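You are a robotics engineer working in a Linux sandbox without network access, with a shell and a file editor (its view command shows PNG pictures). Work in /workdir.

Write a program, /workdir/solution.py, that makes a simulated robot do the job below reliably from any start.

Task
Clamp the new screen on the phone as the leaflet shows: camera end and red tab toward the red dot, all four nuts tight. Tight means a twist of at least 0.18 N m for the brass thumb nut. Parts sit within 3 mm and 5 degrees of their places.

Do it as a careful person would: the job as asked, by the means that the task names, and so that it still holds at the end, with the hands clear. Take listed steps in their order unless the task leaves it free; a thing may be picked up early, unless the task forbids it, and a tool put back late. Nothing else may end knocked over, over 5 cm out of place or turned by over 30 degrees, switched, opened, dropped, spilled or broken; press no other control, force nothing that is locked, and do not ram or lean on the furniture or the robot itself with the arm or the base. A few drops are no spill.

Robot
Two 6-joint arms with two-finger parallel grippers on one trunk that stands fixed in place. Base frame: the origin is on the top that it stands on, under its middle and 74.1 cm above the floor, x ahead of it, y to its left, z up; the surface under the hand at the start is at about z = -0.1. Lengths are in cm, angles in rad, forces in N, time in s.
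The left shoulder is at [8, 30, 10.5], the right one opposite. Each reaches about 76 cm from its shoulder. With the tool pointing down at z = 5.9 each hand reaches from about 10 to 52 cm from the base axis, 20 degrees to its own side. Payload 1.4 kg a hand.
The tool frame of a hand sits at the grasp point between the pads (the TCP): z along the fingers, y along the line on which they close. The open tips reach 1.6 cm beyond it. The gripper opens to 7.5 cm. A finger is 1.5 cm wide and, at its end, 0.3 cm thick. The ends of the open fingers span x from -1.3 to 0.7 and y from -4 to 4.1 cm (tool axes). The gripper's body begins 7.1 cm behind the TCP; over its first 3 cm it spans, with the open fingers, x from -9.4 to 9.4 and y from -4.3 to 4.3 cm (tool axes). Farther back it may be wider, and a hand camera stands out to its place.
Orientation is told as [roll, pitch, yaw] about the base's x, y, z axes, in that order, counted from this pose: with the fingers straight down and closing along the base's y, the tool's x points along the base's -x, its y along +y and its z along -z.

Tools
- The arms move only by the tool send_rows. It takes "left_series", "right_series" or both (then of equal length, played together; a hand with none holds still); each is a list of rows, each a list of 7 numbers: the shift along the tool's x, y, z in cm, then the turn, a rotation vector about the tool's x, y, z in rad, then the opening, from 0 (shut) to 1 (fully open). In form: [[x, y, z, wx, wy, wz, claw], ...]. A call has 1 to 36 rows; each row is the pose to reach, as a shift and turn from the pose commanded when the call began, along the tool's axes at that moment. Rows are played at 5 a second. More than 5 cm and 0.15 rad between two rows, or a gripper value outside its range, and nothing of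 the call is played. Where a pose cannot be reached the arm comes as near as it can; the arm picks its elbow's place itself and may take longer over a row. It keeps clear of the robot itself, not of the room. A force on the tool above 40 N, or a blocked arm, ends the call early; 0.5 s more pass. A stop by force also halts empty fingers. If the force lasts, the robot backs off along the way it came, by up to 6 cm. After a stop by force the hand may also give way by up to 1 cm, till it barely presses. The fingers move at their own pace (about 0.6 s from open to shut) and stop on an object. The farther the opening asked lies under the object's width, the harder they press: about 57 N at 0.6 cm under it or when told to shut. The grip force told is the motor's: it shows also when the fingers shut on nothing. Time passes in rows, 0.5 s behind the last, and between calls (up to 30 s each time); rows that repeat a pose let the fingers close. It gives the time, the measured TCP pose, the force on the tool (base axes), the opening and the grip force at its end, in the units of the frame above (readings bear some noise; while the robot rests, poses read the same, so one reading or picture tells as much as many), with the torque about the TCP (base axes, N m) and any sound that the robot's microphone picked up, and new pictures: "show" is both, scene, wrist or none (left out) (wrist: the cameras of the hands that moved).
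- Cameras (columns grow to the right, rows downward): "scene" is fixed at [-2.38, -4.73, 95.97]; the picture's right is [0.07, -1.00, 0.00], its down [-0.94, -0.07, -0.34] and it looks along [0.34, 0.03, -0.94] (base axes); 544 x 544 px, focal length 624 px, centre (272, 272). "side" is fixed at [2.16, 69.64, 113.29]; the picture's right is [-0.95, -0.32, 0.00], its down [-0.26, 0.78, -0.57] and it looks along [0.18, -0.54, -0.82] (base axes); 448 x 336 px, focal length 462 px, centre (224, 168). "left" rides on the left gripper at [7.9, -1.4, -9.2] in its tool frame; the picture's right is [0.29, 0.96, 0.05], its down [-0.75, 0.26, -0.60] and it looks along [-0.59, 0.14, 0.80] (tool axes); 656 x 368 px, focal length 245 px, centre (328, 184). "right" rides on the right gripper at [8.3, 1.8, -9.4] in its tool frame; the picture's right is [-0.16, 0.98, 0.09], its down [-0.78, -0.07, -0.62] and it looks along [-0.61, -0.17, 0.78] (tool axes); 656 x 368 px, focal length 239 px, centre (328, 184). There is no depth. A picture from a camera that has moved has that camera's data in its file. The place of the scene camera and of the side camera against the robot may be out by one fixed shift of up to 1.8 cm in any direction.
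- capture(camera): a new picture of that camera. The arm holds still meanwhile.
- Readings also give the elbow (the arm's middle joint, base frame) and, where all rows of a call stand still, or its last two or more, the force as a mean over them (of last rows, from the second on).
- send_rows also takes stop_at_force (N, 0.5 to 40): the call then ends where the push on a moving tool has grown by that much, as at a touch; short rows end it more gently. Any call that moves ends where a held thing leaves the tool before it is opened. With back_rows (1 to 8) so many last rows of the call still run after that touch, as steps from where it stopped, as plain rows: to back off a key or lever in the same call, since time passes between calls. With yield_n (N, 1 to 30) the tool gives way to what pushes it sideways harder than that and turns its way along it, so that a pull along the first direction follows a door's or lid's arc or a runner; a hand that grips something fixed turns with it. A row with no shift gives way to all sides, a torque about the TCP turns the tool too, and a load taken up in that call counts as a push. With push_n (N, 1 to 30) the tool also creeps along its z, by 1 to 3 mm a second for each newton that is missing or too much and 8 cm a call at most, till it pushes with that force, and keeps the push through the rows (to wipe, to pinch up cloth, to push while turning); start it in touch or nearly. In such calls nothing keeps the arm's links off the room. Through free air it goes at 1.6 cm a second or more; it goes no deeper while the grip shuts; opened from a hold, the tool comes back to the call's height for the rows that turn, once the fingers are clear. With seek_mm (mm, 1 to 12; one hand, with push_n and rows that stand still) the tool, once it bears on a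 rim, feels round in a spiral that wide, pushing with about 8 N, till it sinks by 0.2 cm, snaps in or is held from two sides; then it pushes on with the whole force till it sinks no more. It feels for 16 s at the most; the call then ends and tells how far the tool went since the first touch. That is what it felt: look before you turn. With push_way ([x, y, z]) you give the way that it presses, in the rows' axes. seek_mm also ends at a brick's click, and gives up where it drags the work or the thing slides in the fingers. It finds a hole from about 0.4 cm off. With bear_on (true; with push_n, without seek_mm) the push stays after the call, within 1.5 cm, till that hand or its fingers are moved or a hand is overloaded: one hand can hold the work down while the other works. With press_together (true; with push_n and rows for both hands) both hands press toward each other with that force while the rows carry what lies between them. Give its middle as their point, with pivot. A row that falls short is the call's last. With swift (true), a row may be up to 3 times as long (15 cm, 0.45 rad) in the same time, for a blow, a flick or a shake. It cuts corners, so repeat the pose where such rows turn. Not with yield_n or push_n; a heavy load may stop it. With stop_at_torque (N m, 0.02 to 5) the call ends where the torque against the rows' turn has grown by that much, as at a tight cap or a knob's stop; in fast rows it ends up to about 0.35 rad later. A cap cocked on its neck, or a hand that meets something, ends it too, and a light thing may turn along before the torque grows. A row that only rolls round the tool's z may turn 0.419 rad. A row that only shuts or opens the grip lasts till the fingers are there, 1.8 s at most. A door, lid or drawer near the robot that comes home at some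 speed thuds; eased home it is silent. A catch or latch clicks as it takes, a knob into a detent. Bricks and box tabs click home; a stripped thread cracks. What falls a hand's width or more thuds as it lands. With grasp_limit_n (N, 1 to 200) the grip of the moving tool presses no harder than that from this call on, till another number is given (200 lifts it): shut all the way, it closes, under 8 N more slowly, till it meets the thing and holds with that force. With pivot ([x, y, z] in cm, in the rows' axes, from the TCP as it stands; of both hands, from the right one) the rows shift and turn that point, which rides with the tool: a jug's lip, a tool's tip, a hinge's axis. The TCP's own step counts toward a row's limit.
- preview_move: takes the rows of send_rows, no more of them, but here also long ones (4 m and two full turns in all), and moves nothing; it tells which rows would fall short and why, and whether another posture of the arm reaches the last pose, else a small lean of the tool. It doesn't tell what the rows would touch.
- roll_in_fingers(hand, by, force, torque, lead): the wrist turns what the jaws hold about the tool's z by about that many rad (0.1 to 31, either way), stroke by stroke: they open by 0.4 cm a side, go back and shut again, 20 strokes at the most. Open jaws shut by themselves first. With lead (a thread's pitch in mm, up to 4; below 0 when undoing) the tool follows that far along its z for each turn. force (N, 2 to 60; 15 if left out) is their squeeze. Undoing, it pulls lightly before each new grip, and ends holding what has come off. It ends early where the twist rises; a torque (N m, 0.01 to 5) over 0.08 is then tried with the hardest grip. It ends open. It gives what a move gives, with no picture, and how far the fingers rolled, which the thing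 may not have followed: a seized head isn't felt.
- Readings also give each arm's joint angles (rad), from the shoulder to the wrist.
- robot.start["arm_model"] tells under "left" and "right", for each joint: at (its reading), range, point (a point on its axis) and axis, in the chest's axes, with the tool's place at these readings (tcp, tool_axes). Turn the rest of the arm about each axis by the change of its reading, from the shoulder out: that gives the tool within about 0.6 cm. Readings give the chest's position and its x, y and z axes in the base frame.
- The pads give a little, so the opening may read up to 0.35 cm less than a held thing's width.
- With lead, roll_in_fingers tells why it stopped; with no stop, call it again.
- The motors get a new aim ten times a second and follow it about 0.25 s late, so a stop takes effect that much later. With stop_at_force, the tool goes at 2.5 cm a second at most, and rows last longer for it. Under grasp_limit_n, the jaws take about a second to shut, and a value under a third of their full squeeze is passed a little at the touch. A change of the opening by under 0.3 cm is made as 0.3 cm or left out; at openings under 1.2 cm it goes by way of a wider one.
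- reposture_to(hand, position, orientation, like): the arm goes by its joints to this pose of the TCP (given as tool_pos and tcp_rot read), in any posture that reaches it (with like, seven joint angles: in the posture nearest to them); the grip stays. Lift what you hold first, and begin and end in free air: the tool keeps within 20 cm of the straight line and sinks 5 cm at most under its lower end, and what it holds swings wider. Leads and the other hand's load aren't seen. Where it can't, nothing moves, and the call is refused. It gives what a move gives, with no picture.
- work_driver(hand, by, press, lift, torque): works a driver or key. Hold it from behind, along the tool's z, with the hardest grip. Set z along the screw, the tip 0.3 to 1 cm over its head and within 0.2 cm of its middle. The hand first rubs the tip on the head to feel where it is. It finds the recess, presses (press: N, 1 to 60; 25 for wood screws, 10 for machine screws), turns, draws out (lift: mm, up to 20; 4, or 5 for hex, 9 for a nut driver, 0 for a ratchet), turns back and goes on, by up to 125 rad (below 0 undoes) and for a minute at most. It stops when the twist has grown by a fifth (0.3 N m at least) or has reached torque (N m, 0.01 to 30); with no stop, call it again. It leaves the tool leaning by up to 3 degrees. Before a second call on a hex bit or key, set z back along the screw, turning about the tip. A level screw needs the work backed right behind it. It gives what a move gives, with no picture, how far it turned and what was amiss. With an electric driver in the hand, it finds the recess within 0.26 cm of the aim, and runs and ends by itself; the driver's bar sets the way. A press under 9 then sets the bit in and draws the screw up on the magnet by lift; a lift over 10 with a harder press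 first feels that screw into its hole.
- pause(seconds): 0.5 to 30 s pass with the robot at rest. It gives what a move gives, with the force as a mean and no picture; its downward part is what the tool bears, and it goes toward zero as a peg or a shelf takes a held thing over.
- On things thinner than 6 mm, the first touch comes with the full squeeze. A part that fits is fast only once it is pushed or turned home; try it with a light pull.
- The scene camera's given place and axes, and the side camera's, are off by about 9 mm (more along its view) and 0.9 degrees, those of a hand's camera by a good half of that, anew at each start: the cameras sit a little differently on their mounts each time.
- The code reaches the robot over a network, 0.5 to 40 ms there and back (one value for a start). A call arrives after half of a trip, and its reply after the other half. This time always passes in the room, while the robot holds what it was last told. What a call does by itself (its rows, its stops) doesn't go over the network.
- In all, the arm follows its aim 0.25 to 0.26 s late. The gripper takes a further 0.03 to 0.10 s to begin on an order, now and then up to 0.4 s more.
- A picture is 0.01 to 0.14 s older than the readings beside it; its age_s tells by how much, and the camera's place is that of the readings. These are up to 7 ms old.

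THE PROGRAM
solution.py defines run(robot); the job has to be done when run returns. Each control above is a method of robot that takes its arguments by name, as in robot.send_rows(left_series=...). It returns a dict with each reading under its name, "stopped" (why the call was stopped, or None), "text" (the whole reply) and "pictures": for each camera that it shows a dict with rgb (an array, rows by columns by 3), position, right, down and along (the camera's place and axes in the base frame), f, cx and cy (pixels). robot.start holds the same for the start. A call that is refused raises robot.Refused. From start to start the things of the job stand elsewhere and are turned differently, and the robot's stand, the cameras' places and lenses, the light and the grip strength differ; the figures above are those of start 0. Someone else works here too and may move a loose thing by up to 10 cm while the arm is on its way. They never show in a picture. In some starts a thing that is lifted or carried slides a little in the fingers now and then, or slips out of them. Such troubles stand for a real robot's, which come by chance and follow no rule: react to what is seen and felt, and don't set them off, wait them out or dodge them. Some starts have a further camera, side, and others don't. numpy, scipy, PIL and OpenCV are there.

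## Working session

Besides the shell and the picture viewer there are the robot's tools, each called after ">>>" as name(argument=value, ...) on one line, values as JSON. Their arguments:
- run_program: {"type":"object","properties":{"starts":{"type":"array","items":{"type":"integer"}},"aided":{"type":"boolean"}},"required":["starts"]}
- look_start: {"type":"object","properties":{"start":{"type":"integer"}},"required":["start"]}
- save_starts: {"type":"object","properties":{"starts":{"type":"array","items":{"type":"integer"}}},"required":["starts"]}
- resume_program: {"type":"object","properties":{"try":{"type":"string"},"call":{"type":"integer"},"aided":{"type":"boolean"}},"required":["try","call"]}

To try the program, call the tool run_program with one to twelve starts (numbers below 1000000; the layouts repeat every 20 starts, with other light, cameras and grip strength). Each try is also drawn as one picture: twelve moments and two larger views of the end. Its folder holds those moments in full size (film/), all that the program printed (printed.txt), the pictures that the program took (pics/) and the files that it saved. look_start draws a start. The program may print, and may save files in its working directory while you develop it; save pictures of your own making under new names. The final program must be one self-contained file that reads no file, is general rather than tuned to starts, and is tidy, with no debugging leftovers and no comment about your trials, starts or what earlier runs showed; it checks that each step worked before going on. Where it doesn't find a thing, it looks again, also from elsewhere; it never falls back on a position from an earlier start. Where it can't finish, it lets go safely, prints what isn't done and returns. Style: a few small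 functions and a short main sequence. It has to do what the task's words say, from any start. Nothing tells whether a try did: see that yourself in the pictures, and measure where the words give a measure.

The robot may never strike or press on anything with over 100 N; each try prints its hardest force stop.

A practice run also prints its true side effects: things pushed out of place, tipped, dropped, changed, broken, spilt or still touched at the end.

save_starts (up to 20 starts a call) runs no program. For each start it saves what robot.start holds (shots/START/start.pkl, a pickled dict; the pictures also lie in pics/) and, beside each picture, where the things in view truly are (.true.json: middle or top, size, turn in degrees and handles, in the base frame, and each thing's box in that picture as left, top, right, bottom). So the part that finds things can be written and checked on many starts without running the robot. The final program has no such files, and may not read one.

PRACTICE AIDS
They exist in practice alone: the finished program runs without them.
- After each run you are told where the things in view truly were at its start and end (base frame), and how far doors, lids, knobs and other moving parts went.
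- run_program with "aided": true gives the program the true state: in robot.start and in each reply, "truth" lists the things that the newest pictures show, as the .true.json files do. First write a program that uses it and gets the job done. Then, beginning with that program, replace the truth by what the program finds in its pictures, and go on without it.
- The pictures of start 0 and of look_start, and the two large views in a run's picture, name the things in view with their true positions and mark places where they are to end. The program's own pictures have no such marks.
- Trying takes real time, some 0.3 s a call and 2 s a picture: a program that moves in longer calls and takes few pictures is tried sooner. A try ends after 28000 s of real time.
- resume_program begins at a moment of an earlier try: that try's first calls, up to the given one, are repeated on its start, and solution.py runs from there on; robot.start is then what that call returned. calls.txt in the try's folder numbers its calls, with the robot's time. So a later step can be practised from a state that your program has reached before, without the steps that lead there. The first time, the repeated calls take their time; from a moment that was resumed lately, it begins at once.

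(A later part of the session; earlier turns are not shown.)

```bash
cd /workdir && cat src/10_geometry* src/20_shapes* src/25_parts* src/30_vision*
```

```text
"""Clamp the new screen on the phone: phone, screen, pad, sleeves, plate, nuts.

Lengths are in cm and angles in rad; a pose is a 4 x 4 matrix.
"""
import re
from collections import defaultdict, namedtuple
from contextlib import suppress
from functools import cache
from itertools import cycle, groupby, product

import cv2
import numpy as np
from numpy.linalg import inv, norm
from scipy.spatial.distance import cdist
from scipy.spatial.transform import Rotation

UP = np.array([0.0, 0.0, 1.0])
FINGERS_DOWN = np.diag([-1.0, 1.0, -1.0, 1.0])
CORNERS = ((1, 1), (-1, 1), (-1, -1), (1, -1))


class Trouble(Exception):
    """A step did not work."""


# ---------------------------------------------------------------- poses

def frame(shift=(0, 0, 0), turn=(0, 0, 0)):
    pose = np.eye(4)
    pose[:3, :3] = cv2.Rodrigues(np.array(turn, float))[0]
    pose[:3, 3] = shift
    return pose


def difference(a, b):
    """Shift and turn that lead from pose a to pose b, in the axes of a."""
    step = inv(a) @ b
    return np.r_[step[:3, 3], Rotation.from_matrix(step[:3, :3]).as_rotvec()]


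def apply(pose, points):
    return np.asarray(points) @ pose[:3, :3].T + pose[:3, 3]


def raised(pose, height):
    return frame(height * UP) @ pose


def backed(tool, distance):
    return tool @ frame(-distance * UP)


def scaled(pose, factor):
    return frame(pose[:3, 3] * (factor - 1)) @ pose


def heading(pose):
    return np.arctan2(pose[1, 0], pose[0, 0])


def wrapped(angle):
    return (angle + np.pi) % (2 * np.pi) - np.pi


def levelled(pose):
    return frame(pose[:3, 3], heading(pose) * UP)


def tilt(pose):
    return np.arccos(np.clip(abs(pose[2, 2]), 0, 1))


def apart(a, b):
    """Level distance between two poses."""
    return norm(a[:2, 3] - b[:2, 3])


def tool_at(point, yaw=0.0, lean=0.0):
    """Fingers down at a point; a lean tips them away from the hand's camera."""
    return frame(point, yaw * UP) @ frame(turn=(0, -lean, 0)) @ FINGERS_DOWN


def turns(pose, count):
    return [pose @ frame(turn=2 * np.pi * k / count * UP) for k in range(count)]


def cheapest(offers, enough=-np.inf):
    """Of tuples that begin with a cost: the first that is cheap enough, or else the cheapest."""
    best = (np.inf, None)
    for offer in offers:
        best = offer if offer[0] < best[0] else best
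        if best[0] <= enough:
            break
    return best


# ---------------------------------------------------------------- shapes

GREEN, RED, WARM, PALE, SHADED, DARK, GLOSSY, ANY = range(8)    # how a face differs from its surroundings
LENIENCE = np.array([0, 0, 0, 0, 0.7, 0.7, 0.7, 1])             # what an edge counts for without that difference
GLARE = np.array([0, 0, 0, 0, 0.6, 0, 0.6, 1])                  # and with the opposite one


class Solid:
    """An upright convex prism. Its outline shows as `tone`, the rim of its top as `rim`."""

    def __init__(self, ring, low, high, tone=None, rim=None):
        self.ring, self.low, self.high, self.tone, self.rim = np.array(ring, float), low, high, tone, rim
        sides = np.roll(self.ring, -1, 0) - self.ring
        lengths = norm(sides, axis=1)
        self.along = np.c_[sides / lengths[:, None], 0 * lengths]
        self.out = np.cross(self.along, UP)
        self.planes = np.vstack([self.out, UP, -UP])
        self.offsets = np.r_[(self.out[:, :2] * self.ring).sum(1), high, -low]
        counts = (lengths / 0.3).astype(int) + 1
        self.side = np.repeat(np.arange(len(counts)), counts)
        share = np.concatenate([(np.arange(n) + 0.5) / n for n in counts])
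        self.marks = np.c_[self.ring[self.side] + share[:, None] * sides[self.side], 0 * share]

    def shifted(self, by):
        return Solid(self.ring + by[:2], self.low + by[2], self.high + by[2], self.tone, self.rim)

    def vertices(self):
        return np.array([[x, y, z] for x, y in self.ring for z in (self.low, self.high)])

    def edges(self, eye):
        """Rows of point, direction, inward direction and tone for the edges that face the eye."""
        if self.tone is None:
            return np.zeros((0, 10))
        facing = (((eye[:2] - self.ring) * self.out[:, :2]).sum(1) > 0) & (self.high > self.low)
        near, along, out = facing[self.side], self.along[self.side], self.out[self.side]
        one = np.ones(len(near))
        rows = [np.c_[self.marks + self.high * UP, along, -out, self.tone * one][~near],
                np.c_[self.marks + self.low * UP, along, np.outer(one, UP), self.tone * one][near]]
        if self.rim is not None:
            rows.append(np.c_[self.marks + self.high * UP, along, -out, self.rim * one][near])
        for corner in self.ring[facing != np.roll(facing, 1)]:
            rows += [[[*corner, z, *UP, *(self.ring.mean(0) - corner), 0, self.tone]]
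                     for z in np.arange(self.low + 0.15, self.high - 0.1, 0.2)]
        return np.vstack(rows)

    def probes(self):
        """Rows of point, outward step and tone round the top."""
        girth = np.ptp(self.ring, axis=0).min()
        some = np.linspace(0, len(self.marks), 4 + int(min(20, 6 * girth)), endpoint=False).astype(int)
        return np.c_[self.marks[some] + self.high * UP, self.out[self.side[some]] * (0.18 + 0.04 * girth), 0 * some + self.tone]

    def distance(self, points):
        return (points @ self.planes.T - self.offsets)[:, :-1].max(1)

    def hides(self, eye, points):
        gap = self.offsets + np.r_[[0.12] * len(self.out), -0.02, 0] - points @ self.planes.T
        rate = (eye - points) @ self.planes.T + 1e-9
        return np.where(rate < 0, gap / rate, 0).max(1) < np.where(rate > 0, gap / rate, 1).min(1)


def box(x, y, half_x, half_y, *rest, radius=0.0):
    arc = np.linspace(0, np.pi / 2, 5 if radius else 1)
    return Solid([[x + a * (half_x - radius) + radius * np.cos(t + k * np.pi / 2),
                   y + b * (half_y - radius) + radius * np.sin(t + k * np.pi / 2)]
                  for k, (a, b) in enumerate(CORNERS) for t in arc], *rest)


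def disc(x, y, radius, *rest):
    count = 16 if radius < 0.5 else 32
    arc = np.arange(count) * 2 * np.pi / count
    return Solid(np.c_[np.cos(arc), np.sin(arc)] * radius / np.cos(np.pi / count) + [x, y], *rest)


class Roller:
    """A disc that lies on its side, with its axis along x."""

    def __init__(self, x, height, radius, half, *tones):
        self.disc, self.low, self.high = disc(0, 0, radius, -half, half, *tones), height - radius, height + radius
        self.poses = [frame([x, 0, height], [0, way * np.pi / 2, 0]) for way in (1, -1)]
        self.tone, self.probes = tones[0], box(x, 0, half, radius, 0, height, *tones).probes

    def facing(self, eye):
        return max(self.poses, key=lambda pose: apply(inv(pose), eye)[2])

    def edges(self, eye):
        pose = self.facing(eye)
        point, along, inward, tone = np.split(self.disc.edges(apply(inv(pose), eye)), [3, 6, 9], axis=1)
        return np.c_[apply(pose, point), along @ pose[:3, :3].T, inward @ pose[:3, :3].T, tone]

    def hides(self, eye, points):
        back = inv(self.facing(eye))
        return self.disc.hides(apply(back, eye), apply(back, points))


def visible_edges(solids, eye):
    rows = [solid.edges(eye) for solid in solids]
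    owner = np.repeat(np.arange(len(rows)), [len(r) for r in rows])
    rows = np.vstack(rows)
    seen = np.ones(len(rows), bool)
    for k, solid in enumerate(solids):
        if solid.high > solid.low:
            seen &= (owner == k) | ~solid.hides(eye, rows[:, :3])
    return rows[seen]


class Fingers:
    """The outline of the open fingers as the hand's camera sees it, in the tool's frame."""
    low = high = 0
    LINE = np.array([[-5.439, 0.219, -3.903], [-0.657, -0.032, 1.401], [0.673, 0.04, 1.61],
                     [0.548, 0.326, 1.262], [0.561, 0.76, -1.21], [0.557, 2.476, -5.317]])
    STRETCHES = ((0.35, 0.93, 12, (0, 1, 0)), (0.25, 0.75, 4, (0, 1, 0)), (0.45, 0.55, 3, (0, 0, -1)),
                 (0.1, 0.85, 10, (0, -1, 0)), (0.08, 0.85, 14, (0, -1, 0)))

    def __init__(self, width):
        self.half = np.array([0, width / 2, 0])

    def edges(self, eye):
        rows = np.array([[*(a + t * (b - a) + self.half), *(b - a), *inward, DARK]
                         for a, b, (*span, inward) in zip(self.LINE, self.LINE[1:], self.STRETCHES)
                         for t in np.linspace(*span)])
        return np.vstack([rows, rows * ([1, -1, 1] * 3 + [1])])

    def hulls(self):
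        knee = [[-2.9, 0.1, -1.3], [0.7, 0.1, -1.3]]
        root = [[0.7, 0.3, -7], [0.7, 2.9, -6], [-7, 0.3, -7]]
        pieces = np.vstack([self.LINE[1:5], knee]), np.vstack([self.LINE[[0, 4, 5]], knee, root])
        body = np.array([[x, y, z] for x, z in ((1.2, -6.4), (-9, -6.4), (1.2, -10)) for y in (-6.5, 6.5)])
        return [(piece + self.half) * [1, side, 1] for piece in pieces for side in (-1, 1)] + [body]

    def balls(self):
        """Rows of centre and radius for balls that fill the fingers and the gripper's body."""
        knots = [[-0.7, 1.5, -8, 1.4], [0.2, 0.4, -1.2, 0.4], [0.5, 0.15, 1.45, 0.15], [-0.5, 0.15, 1.3, 0.15], [-8, 1.5, -8, 1.4]]
        finger = np.vstack(np.linspace(knots[:-1], knots[1:], 7)) + [*self.half, 0]
        body = [[x, y, -8.5, 1.4] for x in (-8, -4.4, -0.7) for y in (-2.9, 0, 2.9)]
        return np.vstack([finger, finger * [1, -1, 1, 1], body])


# ---------------------------------------------------------------- the things, at scale 1
# A thing's origin is the middle of its underside; that of the base lies on top of its slab.
# The red dot, the phone's camera and the red tab all lie toward -x.

class Kind:
    """What a thing looks like and how it is handled.

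    bulk, solids, seated: the room that it takes, the shapes whose edges show, and those that show in its seat.
    ways: in how many turns it fits its seat, or 0 if it is round.
    marks, sure, level: how many solids a sighting goes by, the score that it needs, and its height above the bench.
    match: the share of its edges that a close view has to show.
    grip: the width that the fingers close on, the height of their tips, and their force.
    entry, release: how high above its seat it meets the guides or studs, and where it is let go.
    righted: for a part that has fallen over, what it becomes when it is tipped toward its -x.
    """

    def __init__(self, name, bulk, solids, ways, sure, level=0, seats=((0, 0, 0),), grip=(0, 0, 0),
                 entry=0, release=0, righted=None, marks=3, match=0.42, seated=None):
        self.name, self.bulk, self.solids, self.ways, self.sure, self.level = name, bulk, solids, ways, sure, level
        self.seats, (self.width, self.tips, self.force), self.entry, self.release = seats, grip, entry, release
        self.height, self.small = max(solid.high for solid in bulk), bulk[0].ring.max() < 2
        self.righted, self.match, self.seated = righted, match, seated or solids
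        self.signs = [solid.probes() for solid in solids[:marks] if solid.tone is not None]
        self.yaws = np.arange(0, 2 * np.pi / ways, np.pi / 36) if ways else [0]


SLAB = 1.45
STUDS = [(a * 5.029, b * 4.623) for a, b in ((1, 1), (-1, -1), (-1, 1), (1, -1))]

BASE = Kind("base", [box(0, 0, 9.5, 6, -SLAB, 0), box(0, 0, 6.9, 3.6, 0, 2.7)],
            [box(0, 0, 9.5, 5.983, 0, 0, PALE), box(0, 0, 5.822, 2.2, 0, 0.6, GREEN), disc(-8.345, 0, 0.678, 0.04, 0.04, RED)]
            + [box(a * 6.591, b * 2.616, 0.293, 0.994, 0, 2.116, GREEN) for a, b in CORNERS]
            + [box(a * 6.146, b * 3.317, 0.152, 0.293, 0, 2.116, GREEN) for a, b in CORNERS]
            + [disc(x, y, 0.288, 0, 4.29, ANY) for x, y in STUDS],
            ways=1, sure=0.6, level=SLAB)
STUD = Kind("stud", [disc(0, 0, 0.4, 0, 4.3)], [], ways=0, sure=1, seats=[(x, y, 0) for x, y in STUDS])
PHONE = Kind("phone", [box(0, 0, 6.2, 2.95, 0, 0.7, radius=0.8)],
             [box(0.803, 0.824, 3.645, 1.525, 0.7, 0.7, DARK), box(-4.442, 1.232, 1, 1, 0.7, 0.7, DARK, radius=0.3),
              box(-4.442, -1.236, 1, 1, 0.7, 0.7, WARM), box(0, 0, 6.03, 2.786, 0.7, 0.7, DARK, radius=0.58),
              box(0, 0, 5.745, 2.54, 0.7, 0.7, PALE, radius=0.41)],
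             ways=1, sure=0.66, level=0.75, seats=[(0, 0, 0.6)], grip=(5.9, 0.1, 20), entry=1.52, release=-0.1)
SCREEN = Kind("screen", [box(0, 0, 6.2, 2.94, 0, 0.25, radius=0.76)],
              [box(0, 0, 6.2, 2.94, 0, 0.25, GLOSSY, radius=0.76),
               Solid([[-5.987, -2.751], [-4.165, -2.751], [-5.987, -1.285]], 0.25, 0.25, RED)],
              ways=1, sure=0.66, level=0.75, seats=[(0, 0, 1.3)], grip=(5.9, -0.15, 10), entry=0.82, release=-0.1)
PAD = Kind("pad", [box(0, 0, 6.15, 2.89, 0, 1.1, radius=0.6)], [box(0, 0, 6.15, 2.89, 0.12, 0.98, WARM, PALE, radius=0.6)],
           ways=2, sure=0.72, level=0.5, seats=[(0, 0, 1.55)], grip=(5.7, 0.25, 5), entry=0.57, release=0.25)
SLEEVE = Kind("sleeve", [disc(0, 0, 0.75, 0, 2.6)], [disc(0, 0, 0.75, 0.14, 2.6, PALE, PALE), disc(0, 0, 0.33, 2.6, 2.6, DARK)],
              ways=0, sure=0.82, match=0.62, seats=STUD.seats, grip=(1.4, 1.2, 25), entry=4.29, release=1.7,
              seated=[disc(0, 0, 0.75, 0.14, 2.6, ANY, ANY), disc(0, 0, 0.288, 2.6, 4.29)])
PLATE = Kind("plate", [box(0, 0, 7.5, 5.8, 0, 0.96), box(0, 0, 2.58, 0.69, 0.96, 3.1)],
             [box(0, 0, 7.5, 5.8, 0, 0.96, ANY, ANY), box(0, 0, 2.58, 0.69, 0.96, 3.1), box(0, 0, 2.58, 0.69, 3.1, 3.1, PALE)]
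             + [disc(x, y, 0.38, 0.96, 0.96, ANY) for x, y in STUDS],
             ways=2, sure=0.8, seats=[(0, 0, 2.6)], grip=(1.4, 1.3, 50), entry=1.69)
NUT = Kind("nut", [disc(0, 0, 1.2, 0, 1.3)], [disc(0, 0, 1.18, 0.53, 1.3, WARM, ANY), disc(0, 0, 0.295, 1.3, 1.3, DARK)],
           ways=0, sure=0.78, match=0.55, seats=[(x, y, 3.56) for x, y in STUDS], grip=(2.35, 0.1, 25), entry=0.73, release=0.5)
PARTS = (PHONE, SCREEN, PAD, SLEEVE, PLATE, NUT)

SLEEVE_ON_SIDE = Kind("lying sleeve", [box(0, 0, 1.3, 0.75, 0, 1.5)],
                      [Roller(0, 0.75, 0.75, 1.3, SHADED, ANY)] + [Roller(x, 0.75, 0.33, 0.001, DARK) for x in (-1.3, 1.3)],
                      ways=2, sure=0.88, marks=1, match=0.48, grip=(1.4, 0.1, 25), righted=SLEEVE)
NUT_ON_RIM = Kind("nut on its rim", [box(0, 0, 0.65, 1.2, 0, 2.36)],
                  [Roller(0.265, 1.18, 1.18, 0.385, WARM, ANY), Roller(-0.385, 1.18, 0.62, 0.265, WARM)],
                  ways=1, sure=0.7, match=0.48, grip=(2.35, 0.4, 25), righted=NUT)
NUT_ON_HEAD = Kind("upturned nut", NUT.bulk, [disc(0, 0, 1.18, 0, 0.77, WARM, ANY), disc(0, 0, 0.295, 1.3, 1.3, DARK),
                                              disc(0, 0, 0.62, 0.77, 1.3, ANY)],
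                   ways=0, sure=0.78, marks=2, match=0.48, grip=(2.35, 0.05, 25), righted=NUT_ON_RIM)
FALLEN = {SLEEVE: [SLEEVE_ON_SIDE], NUT: [NUT_ON_RIM, NUT_ON_HEAD]}


def states(kind):
    """All the ways in which such a part may lie, the upright one first."""
    return states(kind.righted) if kind.righted else [kind, *FALLEN.get(kind, [])]


# The leaflet is a card that leans back, away from the robot; it shows by its foot and its sides.
LEAFLET = Kind("leaflet", [box(0, 7.5 * t, 22, 9.7 - 7.5 * t, 26 * t, 26 * t + 5.2) for t in np.arange(0, 1, 0.2)], [], ways=1, sure=0.6)
LEAFLET.signs = [np.array([[x, -9.3, 0, 0, -0.5, 0, PALE] for x in range(-18, 19, 2)]
                          + [[a * 20.2, 15 * t - 9.3, 26 * t, a * 1.2, 0, 0, PALE] for a in (-1, 1) for t in np.arange(0.05, 0.5, 0.08)])]
LEAFLET.yaws = np.arange(-2.6, -0.5, 0.03)


# ---------------------------------------------------------------- fitting shapes to pictures

Fit = namedtuple("Fit", "pose share count")     # edge points that were met: their share in the worst direction, their count


def tones(colour):
    red, green, blue = np.moveaxis(np.maximum(colour, 0), -1, 0)
    total = red + green + blue + 30
    return np.stack([(green - np.maximum(red, blue)) / total / 0.06, (red - np.maximum(green, blue)) / total / 0.1,
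                     (red - blue) / total / 0.15] + 2 * [np.log(red + 20) / 0.15] + 3 * [-np.log(total) / 0.25])


class Photo:
    """A picture, the pose of its camera, and a mask of what is covered by the hand."""

    def __init__(self, picture):
        self.rgb = cv2.GaussianBlur(np.asarray(picture["rgb"], np.float32), (0, 0), 0.7)
        self.focal, self.centre = picture["f"], np.array([picture["cx"], picture["cy"]]) - 0.5
        axes = np.transpose([picture["right"], picture["down"], picture["along"]])
        self.pose = frame(picture["position"], Rotation.from_matrix(axes).as_rotvec())
        self.covered = np.ones(self.rgb.shape[:2], np.uint8)
        self.covered[4:-4, 4:-4] = 0
        self.tones = tones(self.rgb)

    def pixels(self, points):
        return points[..., :2] / np.maximum(points[..., 2:], 0.5) * self.focal + self.centre

    def index(self, pixels):
        height, width = self.covered.shape
        return (np.clip(pixels[..., 1] + 0.5, 0, height - 1).astype(int),
                np.clip(pixels[..., 0] + 0.5, 0, width - 1).astype(int))

    def cover(self, pose, hulls):
        for points in hulls:
            hull = cv2.convexHull(self.pixels(apply(inv(self.pose) @ pose, points)).round().astype(np.int32))
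            cv2.fillConvexPoly(self.covered, hull, 1)
            cv2.polylines(self.covered, [hull], True, 1, 6)

    def cover_balls(self, balls):
        centres = apply(inv(self.pose), balls[:, :3])
        for (x, y), radius in zip(self.pixels(centres), balls[:, 3] * self.focal / centres[:, 2]):
            cv2.circle(self.covered, (int(x), int(y)), int(abs(radius)), 1, -1)

    def outline(self, solids, view):
        """Points, pixels, outward normals and tones of the solids' edges; view is their pose in the camera."""
        rows = visible_edges(solids, inv(view)[:3, 3])
        at, ahead, inside = (self.pixels(apply(view, rows[:, :3] + 0.01 * step))
                             for step in (0, rows[:, 3:6], rows[:, 6:9]))
        normal = (ahead - at)[:, ::-1] * [1, -1]
        normal *= (-np.sign(((inside - at) * normal).sum(1)) / (norm(normal, axis=1) + 1e-12))[:, None]
        return rows[:, :3], at, normal, rows[:, 9].astype(int)

    def nearest_edges(self, at, normal, tone, reach):
        """How far along each normal the picture has an edge of the right tone, and how clear it is."""
        steps = np.arange(-reach - 2.5, reach + 2.6, 0.5)
        lines, aside = at[:, None] + steps[:, None] * normal[:, None], (normal[:, ::-1] * [0.7, -0.7])[:, None]
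        colour = sum(cv2.remap(self.rgb, (lines + k * aside).astype(np.float32), None, cv2.INTER_CUBIC,
                               borderMode=cv2.BORDER_REPLICATE) for k in (-1, 1)) / 2
        each = np.arange(len(at))
        level = tones(colour)[tone, each]
        right_way = np.clip(level[:, 2:-8] - level[:, 8:-2] + LENIENCE[tone, None], GLARE[tone, None], 1)
        slope, steps = norm(colour[:, 6:-4] - colour[:, 4:-6], axis=2), steps[6:-6]
        before, here, after = slope[:, :-2], slope[:, 1:-1], slope[:, 2:]
        clear = (here >= before) * (here > after) * (here > 4) * right_way[:, 1:-1] * here / (here + 15)
        best = each, (clear * np.exp(-0.8 * (steps / reach) ** 2)).argmax(1)
        between = np.clip((after - before) / np.maximum(2 * here - before - after, 1e-3), -1, 1) / 4
        return (steps + between)[best], clear[best] * (clear[best] > 0.15)

    def slide(self, solids, view, span):
        """The view, shifted by up to span to where the tones suit the outline best."""
        points, _, normal, tone = self.outline(solids, view)
        some = np.flatnonzero(tone != ANY)
        some = some[::len(some) // 150 + 1]
        points, normal, tone = apply(view, points[some]), normal[some], tone[some]
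        across = np.linspace(-span, span, 21)
        ray = points.mean(0) / norm(points.mean(0))
        shifts = np.array([[x, y, 0] + d * ray for x, y, d in product(across, across, (-1, -0.5, 0, 0.5, 1))])
        at = self.pixels(points + shifts[:, None])
        gap = 1.5 + 0.05 * span * self.focal / points[:, 2].mean()
        inner, outer = (self.tones[(tone, *self.index(at + way * gap * normal))] for way in (-1, 1))
        score = (np.clip(inner - outer, -1, 1) * (self.covered[self.index(at)] == 0)).mean(1)
        return frame(shifts[np.argmax(score - 0.03 * norm(shifts, axis=1) / span)]) @ view

    def search(self, solids, guess, scale, doubt, span):
        """The best of several fits that begin up to span from the guess."""
        best, view = Fit(guess, 0.0, 0), scaled(inv(self.pose) @ guess, 1 / scale)
        for turn in (0, 1, -1):
            start = self.slide(solids, self.slide(solids, view @ frame(turn=turn * doubt[5] * UP), span), 0.6)
            best = max(best, self.fit(solids, guess, scale, doubt, start), key=lambda fit: fit.share)
            if best.share > 0.8:
                break
        return best

    def fit(self, solids, guess, scale, doubt, view=None, reaches=(8, 5, 3, 2, 2)):
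        """The pose of the solids, near a guess that has these six standard deviations."""
        start = scaled(inv(self.pose) @ guess, 1 / scale)
        view = start if view is None else view
        firmness = 1 / np.square(doubt)
        for reach in reaches:
            outline = self.outline(solids, view)
            seen = (self.covered[self.index(outline[1])] == 0) & (apply(view, outline[0])[:, 2] > 2)
            if seen.sum() < 10:
                return Fit(guess, 0.0, 0)
            points, at, normal, tone = (values[seen] for values in outline)
            off, clear = self.nearest_edges(at, normal, tone, reach)
            rays = apply(view, points)
            pull = (np.c_[normal, -(normal * rays[:, :2]).sum(1) / rays[:, 2]] * self.focal / rays[:, 2:]) @ view[:3, :3]
            rates, step, moved = np.c_[pull, np.cross(points, pull)], np.zeros(6), difference(start, view)
            for width in (1, 0.6, 0.35, 0.25, 0.25):
                weighted = rates.T * clear / (1 + ((off - rates @ step) / (width * reach)) ** 2) ** 2 / (0.4 * reach) ** 2
                step = np.linalg.solve(weighted @ rates + np.diag(firmness), weighted @ off - firmness * moved)
            view = view @ frame(step[:3], step[3:])
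        met = (clear > 0) & (abs(off - rates @ step) < 1)
        trace_fit(self, at + (rates @ step)[:, None] * normal, met)  #DEV
        shares = np.linalg.eigvals(np.linalg.solve(normal.T @ normal + np.eye(2), normal[met].T @ normal[met]))
        return Fit(self.pose @ scaled(view, scale), shares.real.min(), met.sum())
```

```bash
cd /workdir && cat src/35_finder* src/40_arm* src/45_survey* src/50_room*
```

```text
# ---------------------------------------------------------------- looking for things

def sweep(photo, kind, middle, span, scale):
    """Level poses round a middle where the picture shows every group of probes, with their scores, the best first."""
    signs, yaws, step = kind.signs, kind.yaws, 0.25 if kind.ways else 0.12
    size, rim = int(2 * span / step / scale), int((norm(np.vstack(signs)[:, :2], axis=1).max() + 2) / step)
    grid = np.dstack([*np.mgrid[-rim:size + rim, -rim:size + rim] - size / 2, np.zeros((size + 2 * rim,) * 2)]) * step

    @cache
    def layer(height, tone):
        at = photo.pixels(apply(inv(photo.pose), middle + (grid + height * UP) * scale)).astype(np.float32)
        shown = np.where(photo.covered, np.nan, photo.tones[int(tone)])
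        return cv2.remap(shown, at, None, cv2.INTER_LINEAR, borderValue=np.nan)

    def contrast(row, turn):
        ends = (apply(turn, [row[:3] - row[3:6], row[:3] + row[3:6]]) / step + rim + 0.5).astype(int)
        inner, outer = (layer(row[2], row[6])[i:i + size, j:j + size] for i, j, _ in ends)
        return cv2.patchNaNs(np.clip(abs(inner - outer) if row[6] == ANY else inner - outer, -1, 1), 0.1)

    scores = np.ones((len(yaws), size, size), np.float32)
    for (score, yaw), rows in product(zip(scores, yaws), signs):
        score *= np.maximum(sum(contrast(row, frame(turn=yaw * UP)) for row in rows) / len(rows), 0)
    best, found = scores.max(0) ** (1 / len(signs)), []
    for _ in range(16):
        i, j = np.unravel_index(cv2.blur(best, (3, 3)).argmax(), best.shape)
        yaw = yaws[sum(np.roll(scores[:, i, j], k) / (1 + 3 * abs(k)) for k in range(-5, 6)).argmax()]
        found.append((best[i, j], frame(middle + grid[i + rim, j + rim] * scale, yaw * UP)))
        cv2.circle(best, (int(j), int(i)), int(2 / step), 0, -1)
    return found


# ---------------------------------------------------------------- one arm

class Arm:
    """An arm that is steered by its joints, so that their friction, play and zero errors can be made up for."""
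    JOINTS = [0, 1, 3, 4, 5, 6]
    SLACK = np.array([0.009, 0.021, 0.013, 0.014, 0.014, 0.012])    # how far friction keeps a joint from its aim
    FLEX = np.array([0, 0.075, 0.05, 0.17, 0.15, 0.12])             # share of that gap by which the reading runs ahead
    PLAY = np.array([0.0023, 0, 0, 0, 0, 0])                        # gear play that gravity does not take up

    def __init__(self, robot, side):
        self.robot, self.side = robot, side
        model, chest = robot.start["arm_model"][side], np.round(robot.start["chest position"], 1)
        self.zero, self.points, self.axes, limits = (np.array(model[key])[self.JOINTS]
                                                     for key in ("at", "point", "axis", "range"))
        self.points += chest
        self.lowest, self.highest = limits[:, 0] + 0.025, limits[:, 1] - 0.025
        self.tool = frame(model["tcp"] + chest, Rotation.from_matrix(np.transpose(model["tool_axes"])).as_rotvec())
        self.offset = np.zeros(6)                       # true minus read joint angles
        self.claw, self.load, self.parked, self.adrift = 1.0, None, False, False
        self.note(robot.start, self.zero)
        self.mount = inv(self.pose()) @ Photo(robot.start["pictures"][side]).pose

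    def note(self, reply, aim):
        """Take in the readings; without an aim, the arm is holding still where it was stopped."""
        self.reply, self.width = reply, reply[self.side + "_gripper_width"]
        turn = Rotation.from_euler("xyz", reply[self.side + "_tcp_rot"]).as_rotvec()
        joints = np.array(reply[self.side + "_joint angles"])[self.JOINTS]
        pose, rates = self.chain(joints)
        miss = difference(pose, frame(reply[self.side + "_tool_pos"], turn) @ FINGERS_DOWN)
        weighted = rates.T * np.square([0.055] * 3 + [1] * 3)       # blend the two noisy readings
        joints += np.linalg.solve(weighted @ rates + np.eye(6), weighted @ miss)
        self.aim = joints if aim is None else aim
        self.joints = joints - self.FLEX * (self.aim - joints) - self.PLAY * np.tanh((self.aim - joints) / 0.002)

    def links(self, joints):
        """The tool's pose, and an axis and a point for each joint."""
        pose, lines = np.eye(4), []
        for axis, point, angle in zip(self.axes, self.points, joints - self.zero):
            lines.append((pose[:3, :3] @ axis, apply(pose, point)))
            step = frame(turn=axis * angle)
            step[:3, 3] = point - step[:3, :3] @ point
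            pose = pose @ step
        return pose @ self.tool, *np.swapaxes(lines, 0, 1)

    def chain(self, joints):
        """The tool's pose and its Jacobian, in the tool's axes."""
        pose, axes, points = self.links(joints)
        return pose, np.hstack([np.cross(axes, pose[:3, 3] - points) @ pose[:3, :3], axes @ pose[:3, :3]]).T

    def pose(self, joints=None):
        """Where the tool truly is at these readings, by default the latest."""
        return self.links((self.joints if joints is None else joints) + self.offset)[0]

    def tip_height(self):
        return apply(self.pose(), Fingers.LINE)[:, 2].min()

    def balls(self, joints, width):
        """Rows of centre and radius for balls that fill the arm; the first five are its upper arm."""
        pose, _, points = self.links(joints + self.offset)
        knots = np.c_[points[1:], [4.5, 4, 4, 5, 3.5]]
        hand = np.vstack([Fingers(width).balls(), np.linspace([-1, 0, -13, 1], [*self.mount[:3, 3], 1.6], 5)])
        return np.vstack([*np.linspace(knots[:-1], knots[1:], 6, axis=1), np.c_[apply(pose, hand[:, :3]), hand[:, 3]]])

    def bearing(self, pose):
        return np.arctan2(*(pose[:2, 3] - self.points[0, :2])[::-1])

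    def reach(self, pose):
        return norm(pose[:2, 3] - self.points[0, :2])

    def twist(self, tool):
        return wrapped(heading(tool @ FINGERS_DOWN) - self.bearing(tool))

    def swung(self, bearing, reach, height, twist=0.0):
        """A pose with the fingers down, told from the arm's own axis."""
        x, y, _ = self.points[0]
        return tool_at([x + reach * np.cos(bearing), y + reach * np.sin(bearing), height], bearing + twist)

    def solve(self, target, margin=0.015, joints=None):
        """Readings that bring the tool to the target, and by how much its joints' ends make it miss."""
        if joints is None:
            joints = np.r_[self.bearing(target) * self.axes[0, 2], self.zero[1:5], self.twist(target) * self.axes[5, 2]]
        low = self.lowest + margin - np.minimum(self.offset, 0)
        high = self.highest - margin - np.maximum(self.offset, 0)
        weight = np.array([1, 1, 1, 5, 5, 5])
        for _ in range(25):
            joints = np.clip(joints, low, high)
            pose, rates = self.chain(joints + self.offset)
            miss, rates = difference(pose, target) * weight, rates * weight[:, None]
            step = np.linalg.lstsq(rates, miss, rcond=None)[0]
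            free = ~((joints <= low) & (step < 0) | (joints >= high) & (step > 0))
            step = np.linalg.lstsq(rates * free, miss, rcond=None)[0]
            if abs(step).max() < 1e-4:
                break
            joints = joints + step * min(1, 0.5 / abs(step).max())
        return np.clip(joints, low, high), norm(miss)

    def spaced(self, aims):
        """The aims, with more put in where they lie further apart than a row may go."""
        rows = [self.aim]
        for aim in np.clip(aims, self.lowest, self.highest):
            step = difference(self.links(rows[-1])[0], self.links(aim)[0])
            rows += list(np.linspace(rows[-1], aim, int(max(norm(step[:3]) / 4.5, norm(step[3:]) / 0.14)) + 2)[1:])
        return rows[1:]

    def rows(self, aims, claw):
        origin = self.links(self.aim)[0]
        return {self.side + "_series": [[*difference(origin, self.links(aim)[0]).tolist(), float(claw)] for aim in aims]}

    def shortfall(self, tool, width):
        """By how much the robot would hold the arm off a pose to keep it clear of its own body."""
        reply = self.robot.preview_move(**self.rows(np.linspace(self.aim, self.solve(tool)[0], 4)[1:], width / 7.5))
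        return sum(map(float, re.findall(r"3 \(.*body; short by ([\d.]+)", reply["text"])))

    def send(self, aims, **options):
        """Play a list of joint aims."""
        aims = self.spaced(aims)
        for first in range(0, len(aims), 36):
            batch = aims[first:first + 36]
            reply = self.robot.send_rows(**self.rows(batch, self.claw), **options)
            stopped = reply["stopped"] or "out of reach" in reply["text"] and "out of reach"
            self.note(reply, None if stopped else batch[-1])
            trace_move(self)  #DEV
            if stopped:
                self.load = None if "left the tool" in stopped else self.load
                self.adrift = True
                raise Trouble(f"the {self.side} arm was stopped ({stopped})")

    def rest(self):
        """Command the pose that the arm stands in: after any stop, rows count from a known pose only then."""
        self.note(self.robot.pause(seconds=1), None)
        position, orientation, like = (self.reply[self.side + key] for key in ("_tool_pos", "_tcp_rot", "_joint angles"))
        with suppress(self.robot.Refused):
            self.note(self.robot.reposture_to(hand=self.side, position=position, orientation=orientation, like=like), self.aim)
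        self.adrift = False

    def line(self, start, target, pace):
        """Joint angles along a straight line from the joints `start` to a pose, `pace` cm to a row."""
        goal = self.solve(target)[0]
        a, b = self.pose(start), self.pose(goal)
        count = int(max(norm((b - a)[:3, 3]) / pace, norm(difference(a, b)[3:]) / 0.135, abs(goal - start).max() / 0.18)) + 1
        path = []
        for share in np.arange(1, count) / count:
            between = start + share * (goal - start)
            pose = self.pose(between)
            pose[:3, 3] = a[:3, 3] + share * (b - a)[:3, 3]
            path.append(self.solve(pose, joints=between)[0])
        return path + [goal]

    def path(self, targets, pace, start):
        path = [start]
        for target in targets:
            path += self.line(path[-1], target, pace)
        return path

    def move(self, *targets, pace=3.0):
        path, self.parked = self.path(targets, pace, self.joints), False
        aims = list(path[1:] + np.clip(np.diff(path, axis=0) / 0.003, -0.75, 0.75) * self.SLACK)
        self.send(aims + aims[-1:])

    def nudge(self, step, rows=1):
        """A short step of the joints, each aim running ahead by what the friction takes."""
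        way, lag = np.sign(step) * (abs(step) > 0.0012), self.aim - self.joints
        lead = np.where(way, way * np.clip(way * lag, 0.7 * self.SLACK, 1.7 * self.SLACK), lag)
        self.send([self.joints + lead + way * abs(step) * min(1, k / rows) for k in range(1, rows + 2)])

    def creep(self, target):
        miss = difference(self.pose(), target)
        step = self.solve(target, joints=self.joints)[0] - self.joints
        self.nudge(step, 1 + int(norm(miss[:3]) / 0.5 + norm(miss[3:]) / 0.08))

    def settle(self, target):
        for _ in range(3):
            self.creep(target)
            if norm((self.pose() - target)[:3, 3]) < 0.18:
                break

    def correction(self, target, point, round_part):
        """Steps of shoulder and wrist that bring a point of the tool to where the target has it.

        A round part may turn, so that the wrist's roll, with its short lever, can do the fine work.
        """
        pose, rates = self.chain(self.joints + self.offset)
        miss = difference(pose @ frame(point), target @ frame(point))
        rates[:3] += np.cross(rates[3:].T, point).T
        rows, ease = ([0, 1, 2], [0, 1, 0, 0.06, 0.3, 1]) if round_part else ([0, 1, 2, 5], [0, 1, 0, 1, 1, 1])
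        return np.linalg.lstsq(rates[rows] * ease, miss[rows], rcond=None)[0] * ease

    def poise(self, target, height):
        """Hover so that the shoulder alone, which swings true whatever its friction, can lower the tool to the target."""
        goal = self.solve(target, joints=self.joints)[0]
        goal[1] -= height / self.chain(goal)[1][2, 1]
        self.creep(self.pose(goal))

    def trim(self, target, point, round_part):
        """While hovering, correct with the wrist until the point would come down on its place."""
        for _ in range(8):
            step = self.correction(target, point, round_part)
            trace("    trim", step * 1e3)  #DEV
            step *= abs(step) > [1, 1, 1, 0.003, 0.0025, 0.005]
            if not step.any():
                break
            self.nudge(0.85 * step)

    def dip(self, depth):
        step = depth / -(self.pose()[2, :3] @ self.chain(self.joints + self.offset)[1][:3, 1])
        self.nudge(np.array([0, step, 0, 0, 0, 0]), 1 + int(abs(depth) / 0.25))

    def lower(self, target):
        """Go down to the target in short steps, and tell how far above it the tool was held up."""
        gaps, bears = [np.inf] * 4 + [(self.pose() - target)[2, 3]], False
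        while gaps[-1] > 0.1 and gaps[-3 if bears else -5] - gaps[-1] > 0.12:
            self.creep(raised(target, max(gaps[-1] - 0.4, -0.1)))
            gaps.append((self.pose() - target)[2, 3])
            bears = self.reply[self.side + "_ft_force"][2] > 4
        return gaps[-1]

    def grip(self, width, force=None, rows=2):
        self.claw = min(1.0, width / 7.5)
        rest = self.joints + np.clip(self.aim - self.joints, -0.7 * self.SLACK, 0.7 * self.SLACK)
        self.send([rest] * rows, **({"grasp_limit_n": force} if force else {}))

    def look(self):
        photo = Photo(self.robot.capture(camera=self.side)["pictures"][self.side])
        photo.pose = self.pose() @ self.mount
        photo.cover(self.pose(), Fingers(self.width).hulls())
        trace_photo(self, photo)  #DEV
        return photo

    def calibrate(self):
        """Find how the camera sits on the hand from the outline of the open fingers."""
        photos = [Photo(reply["pictures"][self.side]) for reply in (self.robot.capture(camera=self.side), self.robot.start)]
        best = Fit(inv(self.mount), 0, 0)
        for photo, depth in product(photos, (0, 1.2, -1.2)):
            photo.pose = np.eye(4)
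            fit = photo.search([Fingers(self.width)], raised(inv(self.mount), depth), 1, [0.5] * 3 + [0.007] * 3, 2)
            best = max(best, photo.fit([Fingers(self.width)], fit.pose, 1, [0.5] * 3 + [0.003] * 3), key=lambda fit: fit.share)
        trace("calibrated", best.share, difference(inv(self.mount), best.pose) * MM)  #DEV
        if best.share < 0.55:
            raise Trouble(f"the {self.side} camera does not show the fingers")
        self.mount = inv(best.pose)


# ---------------------------------------------------------------- where the base and the arms truly are

class Survey:
    """A Kalman filter over both arms' joint offsets, the pose of the base and the size of the parts."""
    NOISE = np.diag(np.square([0.1, 0.1, 0.1, 0.004, 0.004, 0.005]))
    DRIFT = np.diag(np.square([0.0005] * 12 + [0.015, 0.015, 0, 0.001, 0]))
    SHOVE = np.diag(np.square([0] * 12 + [1, 1, 0, 0.1, 0]))

    def __init__(self, arms, base, scale):
        self.arms = arms
        self.adopt(np.r_[np.zeros(12), base[:3, 3], heading(base), scale])
        self.spread = np.diag(np.square([0] * 12 + [2, 2, 0.6, 0.03, 0.02]))
        for k, arm in enumerate(arms):      # the offsets turn the tool much more than they shift it
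            shifts = arm.chain(arm.zero)[1][:3] / 0.8
            loose = np.diag(1 / np.square([0.04, 0.04, 0.04, 0.06, 0.06, 0.09]))
            self.spread[6 * k:6 * k + 6, 6 * k:6 * k + 6] = inv(loose + shifts.T @ shifts)

    def adopt(self, state):
        self.state, self.base, self.scale = state, frame(state[12:15], state[15] * UP), state[16]
        self.bench = state[14] - SLAB * self.scale
        self.arms[0].offset, self.arms[1].offset = state[:6], state[6:12]

    def update(self, arm, view):
        """Take in the pose of the base as the arm's camera sees it."""
        view, before = scaled(view, 1 / self.scale), self.state

        def misfit(state):
            self.adopt(state)
            return difference(arm.pose(), self.base @ inv(arm.mount @ scaled(view, self.scale)))

        state, spread = before, self.spread + self.DRIFT
        for turn in range(3):
            miss = misfit(state)
            rates = np.transpose([(misfit(state + step) - miss) / 1e-5 for step in np.eye(17) * 1e-5])
            if turn == 0 and miss @ np.linalg.solve(rates @ spread @ rates.T + self.NOISE, miss) > 25:
                spread = spread + self.SHOVE
            gain = spread @ rates.T @ inv(rates @ spread @ rates.T + self.NOISE)
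            if turn == 0: trace("survey miss", miss * [10, 10, 10, 1e3, 1e3, 1e3])  #DEV
            state = before - gain @ (miss + rates @ (before - state))
        self.spread = spread - gain @ rates @ spread
        self.adopt(state)


# ---------------------------------------------------------------- what stands where

class Room:
    """The arms, the things as they were last seen, and the parts that are in their seats."""
    POLE = [disc(0, 0, 5.5, 0, 6), disc(0, 0, 4.5, 6, 11), disc(0, 0, 2.7, 11, 90)]
    SHOULDERS = [solid for y in (-30, 30) for solid in (box(6, y, 3.5, 10, 0, 2), disc(6, y, 7.2, 2, 12))]
    NEIGHBOURS = [box(70, y, 28, 30, 0, 30) for y in (-79, 79)]

    def __init__(self, robot):
        self.robot, self.arms = robot, [Arm(robot, "left"), Arm(robot, "right")]
        self.arms[0].berth, self.arms[1].berth = self.arms[0].swung(0.9, 24, 12), self.arms[1].swung(-0.2, 25, 12)
        self.other = dict(zip(self.arms, self.arms[::-1]))
        self.parked_balls = {arm: np.vstack([arm.balls(arm.solve(arm.berth)[0], 0)[:18], [*apply(arm.berth, [-2, 0, -10]), 9]])
                             for arm in self.arms}
        self.survey = Survey(self.arms, frame(UP), 1.0)
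        self.sightings = defaultdict(list)      # for each kind, pairs of score and pose, the surest first
        self.placed = []                # pairs of kind and seat
        self.turned = defaultdict(float)        # how far the nut in a seat has been turned
        self.awkward = []               # poses of the tool that have led to trouble
        self.mistaken = []              # poses where a part was sighted and could not be taken
        self.measured = {}              # for a kind, the pose in which a close view has just shown it
        self.unsure = None              # a move that may have left its part on a stud
        self.scene_error, self.untouched, self.twists = np.eye(4), None, cycle((0, 1, -1))

    def open_seats(self, kind):
        return [seat for seat in kind.seats if (kind, seat) not in self.placed]

    def seat_pose(self, seat):
        return self.survey.base @ frame(np.multiply(seat, self.survey.scale))

    def assembly(self, shown=()):
        """The solids of the base and its parts; of those that are not shown, only what they hide counts."""
        return BASE.solids + [solid.shifted(seat) for kind, seat in self.placed
                              for solid in (kind.solids if kind in shown else kind.bulk)]

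    def things(self):
        """Kind, pose and scale of all that stands in the way."""
        things = [(kind, pose) for kind, sightings in self.sightings.items() for _, pose in sightings]
        things += [(STUD, self.seat_pose(seat)) for seat in STUD.seats]
        things += [(kind, self.seat_pose(seat)) for kind, seat in self.placed if kind is PLATE]
        return [(kind, pose, 1 if kind is LEAFLET else self.survey.scale) for kind, pose in things]

    def gaps(self, points, besides=()):
        """How far each point is from the nearest thing, besides those that stand at the given poses."""
        gaps = [solid.distance(points) for solid in self.POLE + self.SHOULDERS + self.NEIGHBOURS]
        for kind, pose, scale in self.things():
            local = apply(inv(pose), np.vstack([points] + [[*other[:2, 3], -9] for other in besides])) / scale
            gap = np.min([solid.distance(local) for solid in kind.bulk], axis=0) * scale
            if kind is LEAFLET or (gap[len(points):] > 0).all():
                gaps.append(gap[:len(points)])
        return np.min(gaps, axis=0)

    def clearance(self, arm, path, width, besides):
        balls, others = np.vstack([arm.balls(joints, width)[5:] for joints in path]), self.parked_balls[self.other[arm]]
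        to_other_arm = (cdist(balls[:, :3], others[:, :3]) - others[:, 3]).min(1) - 1.5
        return (np.minimum(self.gaps(balls[:, :3], besides), to_other_arm) - balls[:, 3]).min()

    def strain(self, arm, tool, width):
        """How ill a pose of the tool suits an arm: 0 if it is reached with room to spare."""
        if abs(arm.twist(tool)) > 2.3 or tool[2, 2] > -0.75 or arm.reach(tool @ frame([-4.4, 0, -16.5])) > 61:
            return 99
        joints, miss = arm.solve(tool, 0.05)
        if miss > 1:
            return 99
        cramped, stretched = max(0, 1.5 - self.clearance(arm, [joints], width, [tool])), max(0, 0.85 - joints[2])
        tried = sum(norm(difference(tool, other) * [1, 1, 1, 10, 10, 10]) < 3 for other in self.awkward)
        return 30 * miss + 3 * arm.solve(raised(tool, 4), joints=joints)[1] + 5 * cramped ** 2 + 80 * stretched ** 2 + 2 * tried

    def scene(self):
        photo = Photo(self.robot.capture(camera="scene")["pictures"]["scene"])
        photo.pose = self.scene_error @ photo.pose
        for arm in self.arms:
            photo.cover_balls(arm.balls(arm.joints, arm.width) * [1, 1, 1, 0.6])
        trace_photo(None, photo)  #DEV
        return photo

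    def resting(self, photo, kind, pose):
        """A pose on the bench, moved along its line of sight onto the base or the plate if these are in the way."""
        ray = (photo.pose - pose)[:3, 3]
        steps = np.outer(np.arange(6, 0, -0.1), ray / ray[2])
        supports = [(other, place) for other, place, _ in self.things() if other in (BASE, PLATE) and other is not kind]
        supports += [(other, self.seat_pose(seat)) for other, seat in self.placed if not other.small]
        for step, (other, place) in product(steps, supports):
            if other.bulk[0].distance(apply(inv(place), [pose[:3, 3] + step]) / self.survey.scale) < -0.3:
                return frame(step) @ pose
        return pose

    def note(self, photo, kinds, middle=(35, 0), span=48):
        """Take in where the picture shows things of these kinds; what it does not show is remembered."""
        scale = self.survey.scale
        for kind in kinds:
            for other, pose, size in self.things():
                if other is LEAFLET and kind is not LEAFLET:
                    photo.cover(pose, [solid.vertices() for solid in other.bulk])
                elif other is STUD and not kind.ways:
                    photo.cover(pose, [disc(0, 0, 1.2, 0, 5.5).vertices() * size])
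                elif other is PLATE and kind.small:
                    photo.cover(pose, [other.bulk[1].vertices() * size])
            search = kind, np.r_[middle, self.survey.bench + kind.level], span, 1 if kind is LEAFLET else scale
            found, doubtful = sweep(photo, *search), self.mistaken
            if kind.righted:            # what has lain there all along is hardly a fallen part
                doubtful = doubtful + 2 * [pose for score, pose in sweep(self.untouched, *search) if score > kind.sure - 0.06]
            trace("  sweep", kind.name, [(round(float(s), 2), p[:2, 3].round(1).tolist()) for s, p in found if s > kind.sure - 0.1])  #DEV
            new = [(score, self.resting(photo, kind, pose)) for score, pose in found if score > kind.sure and pose[0, 3] > -2]
            old = [(kind.sure + (0.3 if apart(pose, self.survey.base) < 7.5 else 0.05), pose) for _, pose in self.sightings[kind]
                   if all(apart(pose, other) > 2.5 for _, other in new)]
            rated = [(score - 0.04 * sum(apart(pose, other) < 2.5 for other in doubtful), pose) for score, pose in new + old]
            rated = sorted((sighting for sighting in rated if sighting[0] > kind.sure), key=lambda sighting: -sighting[0])
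            self.sightings[kind] = rated[:len(self.open_seats(kind))]
```

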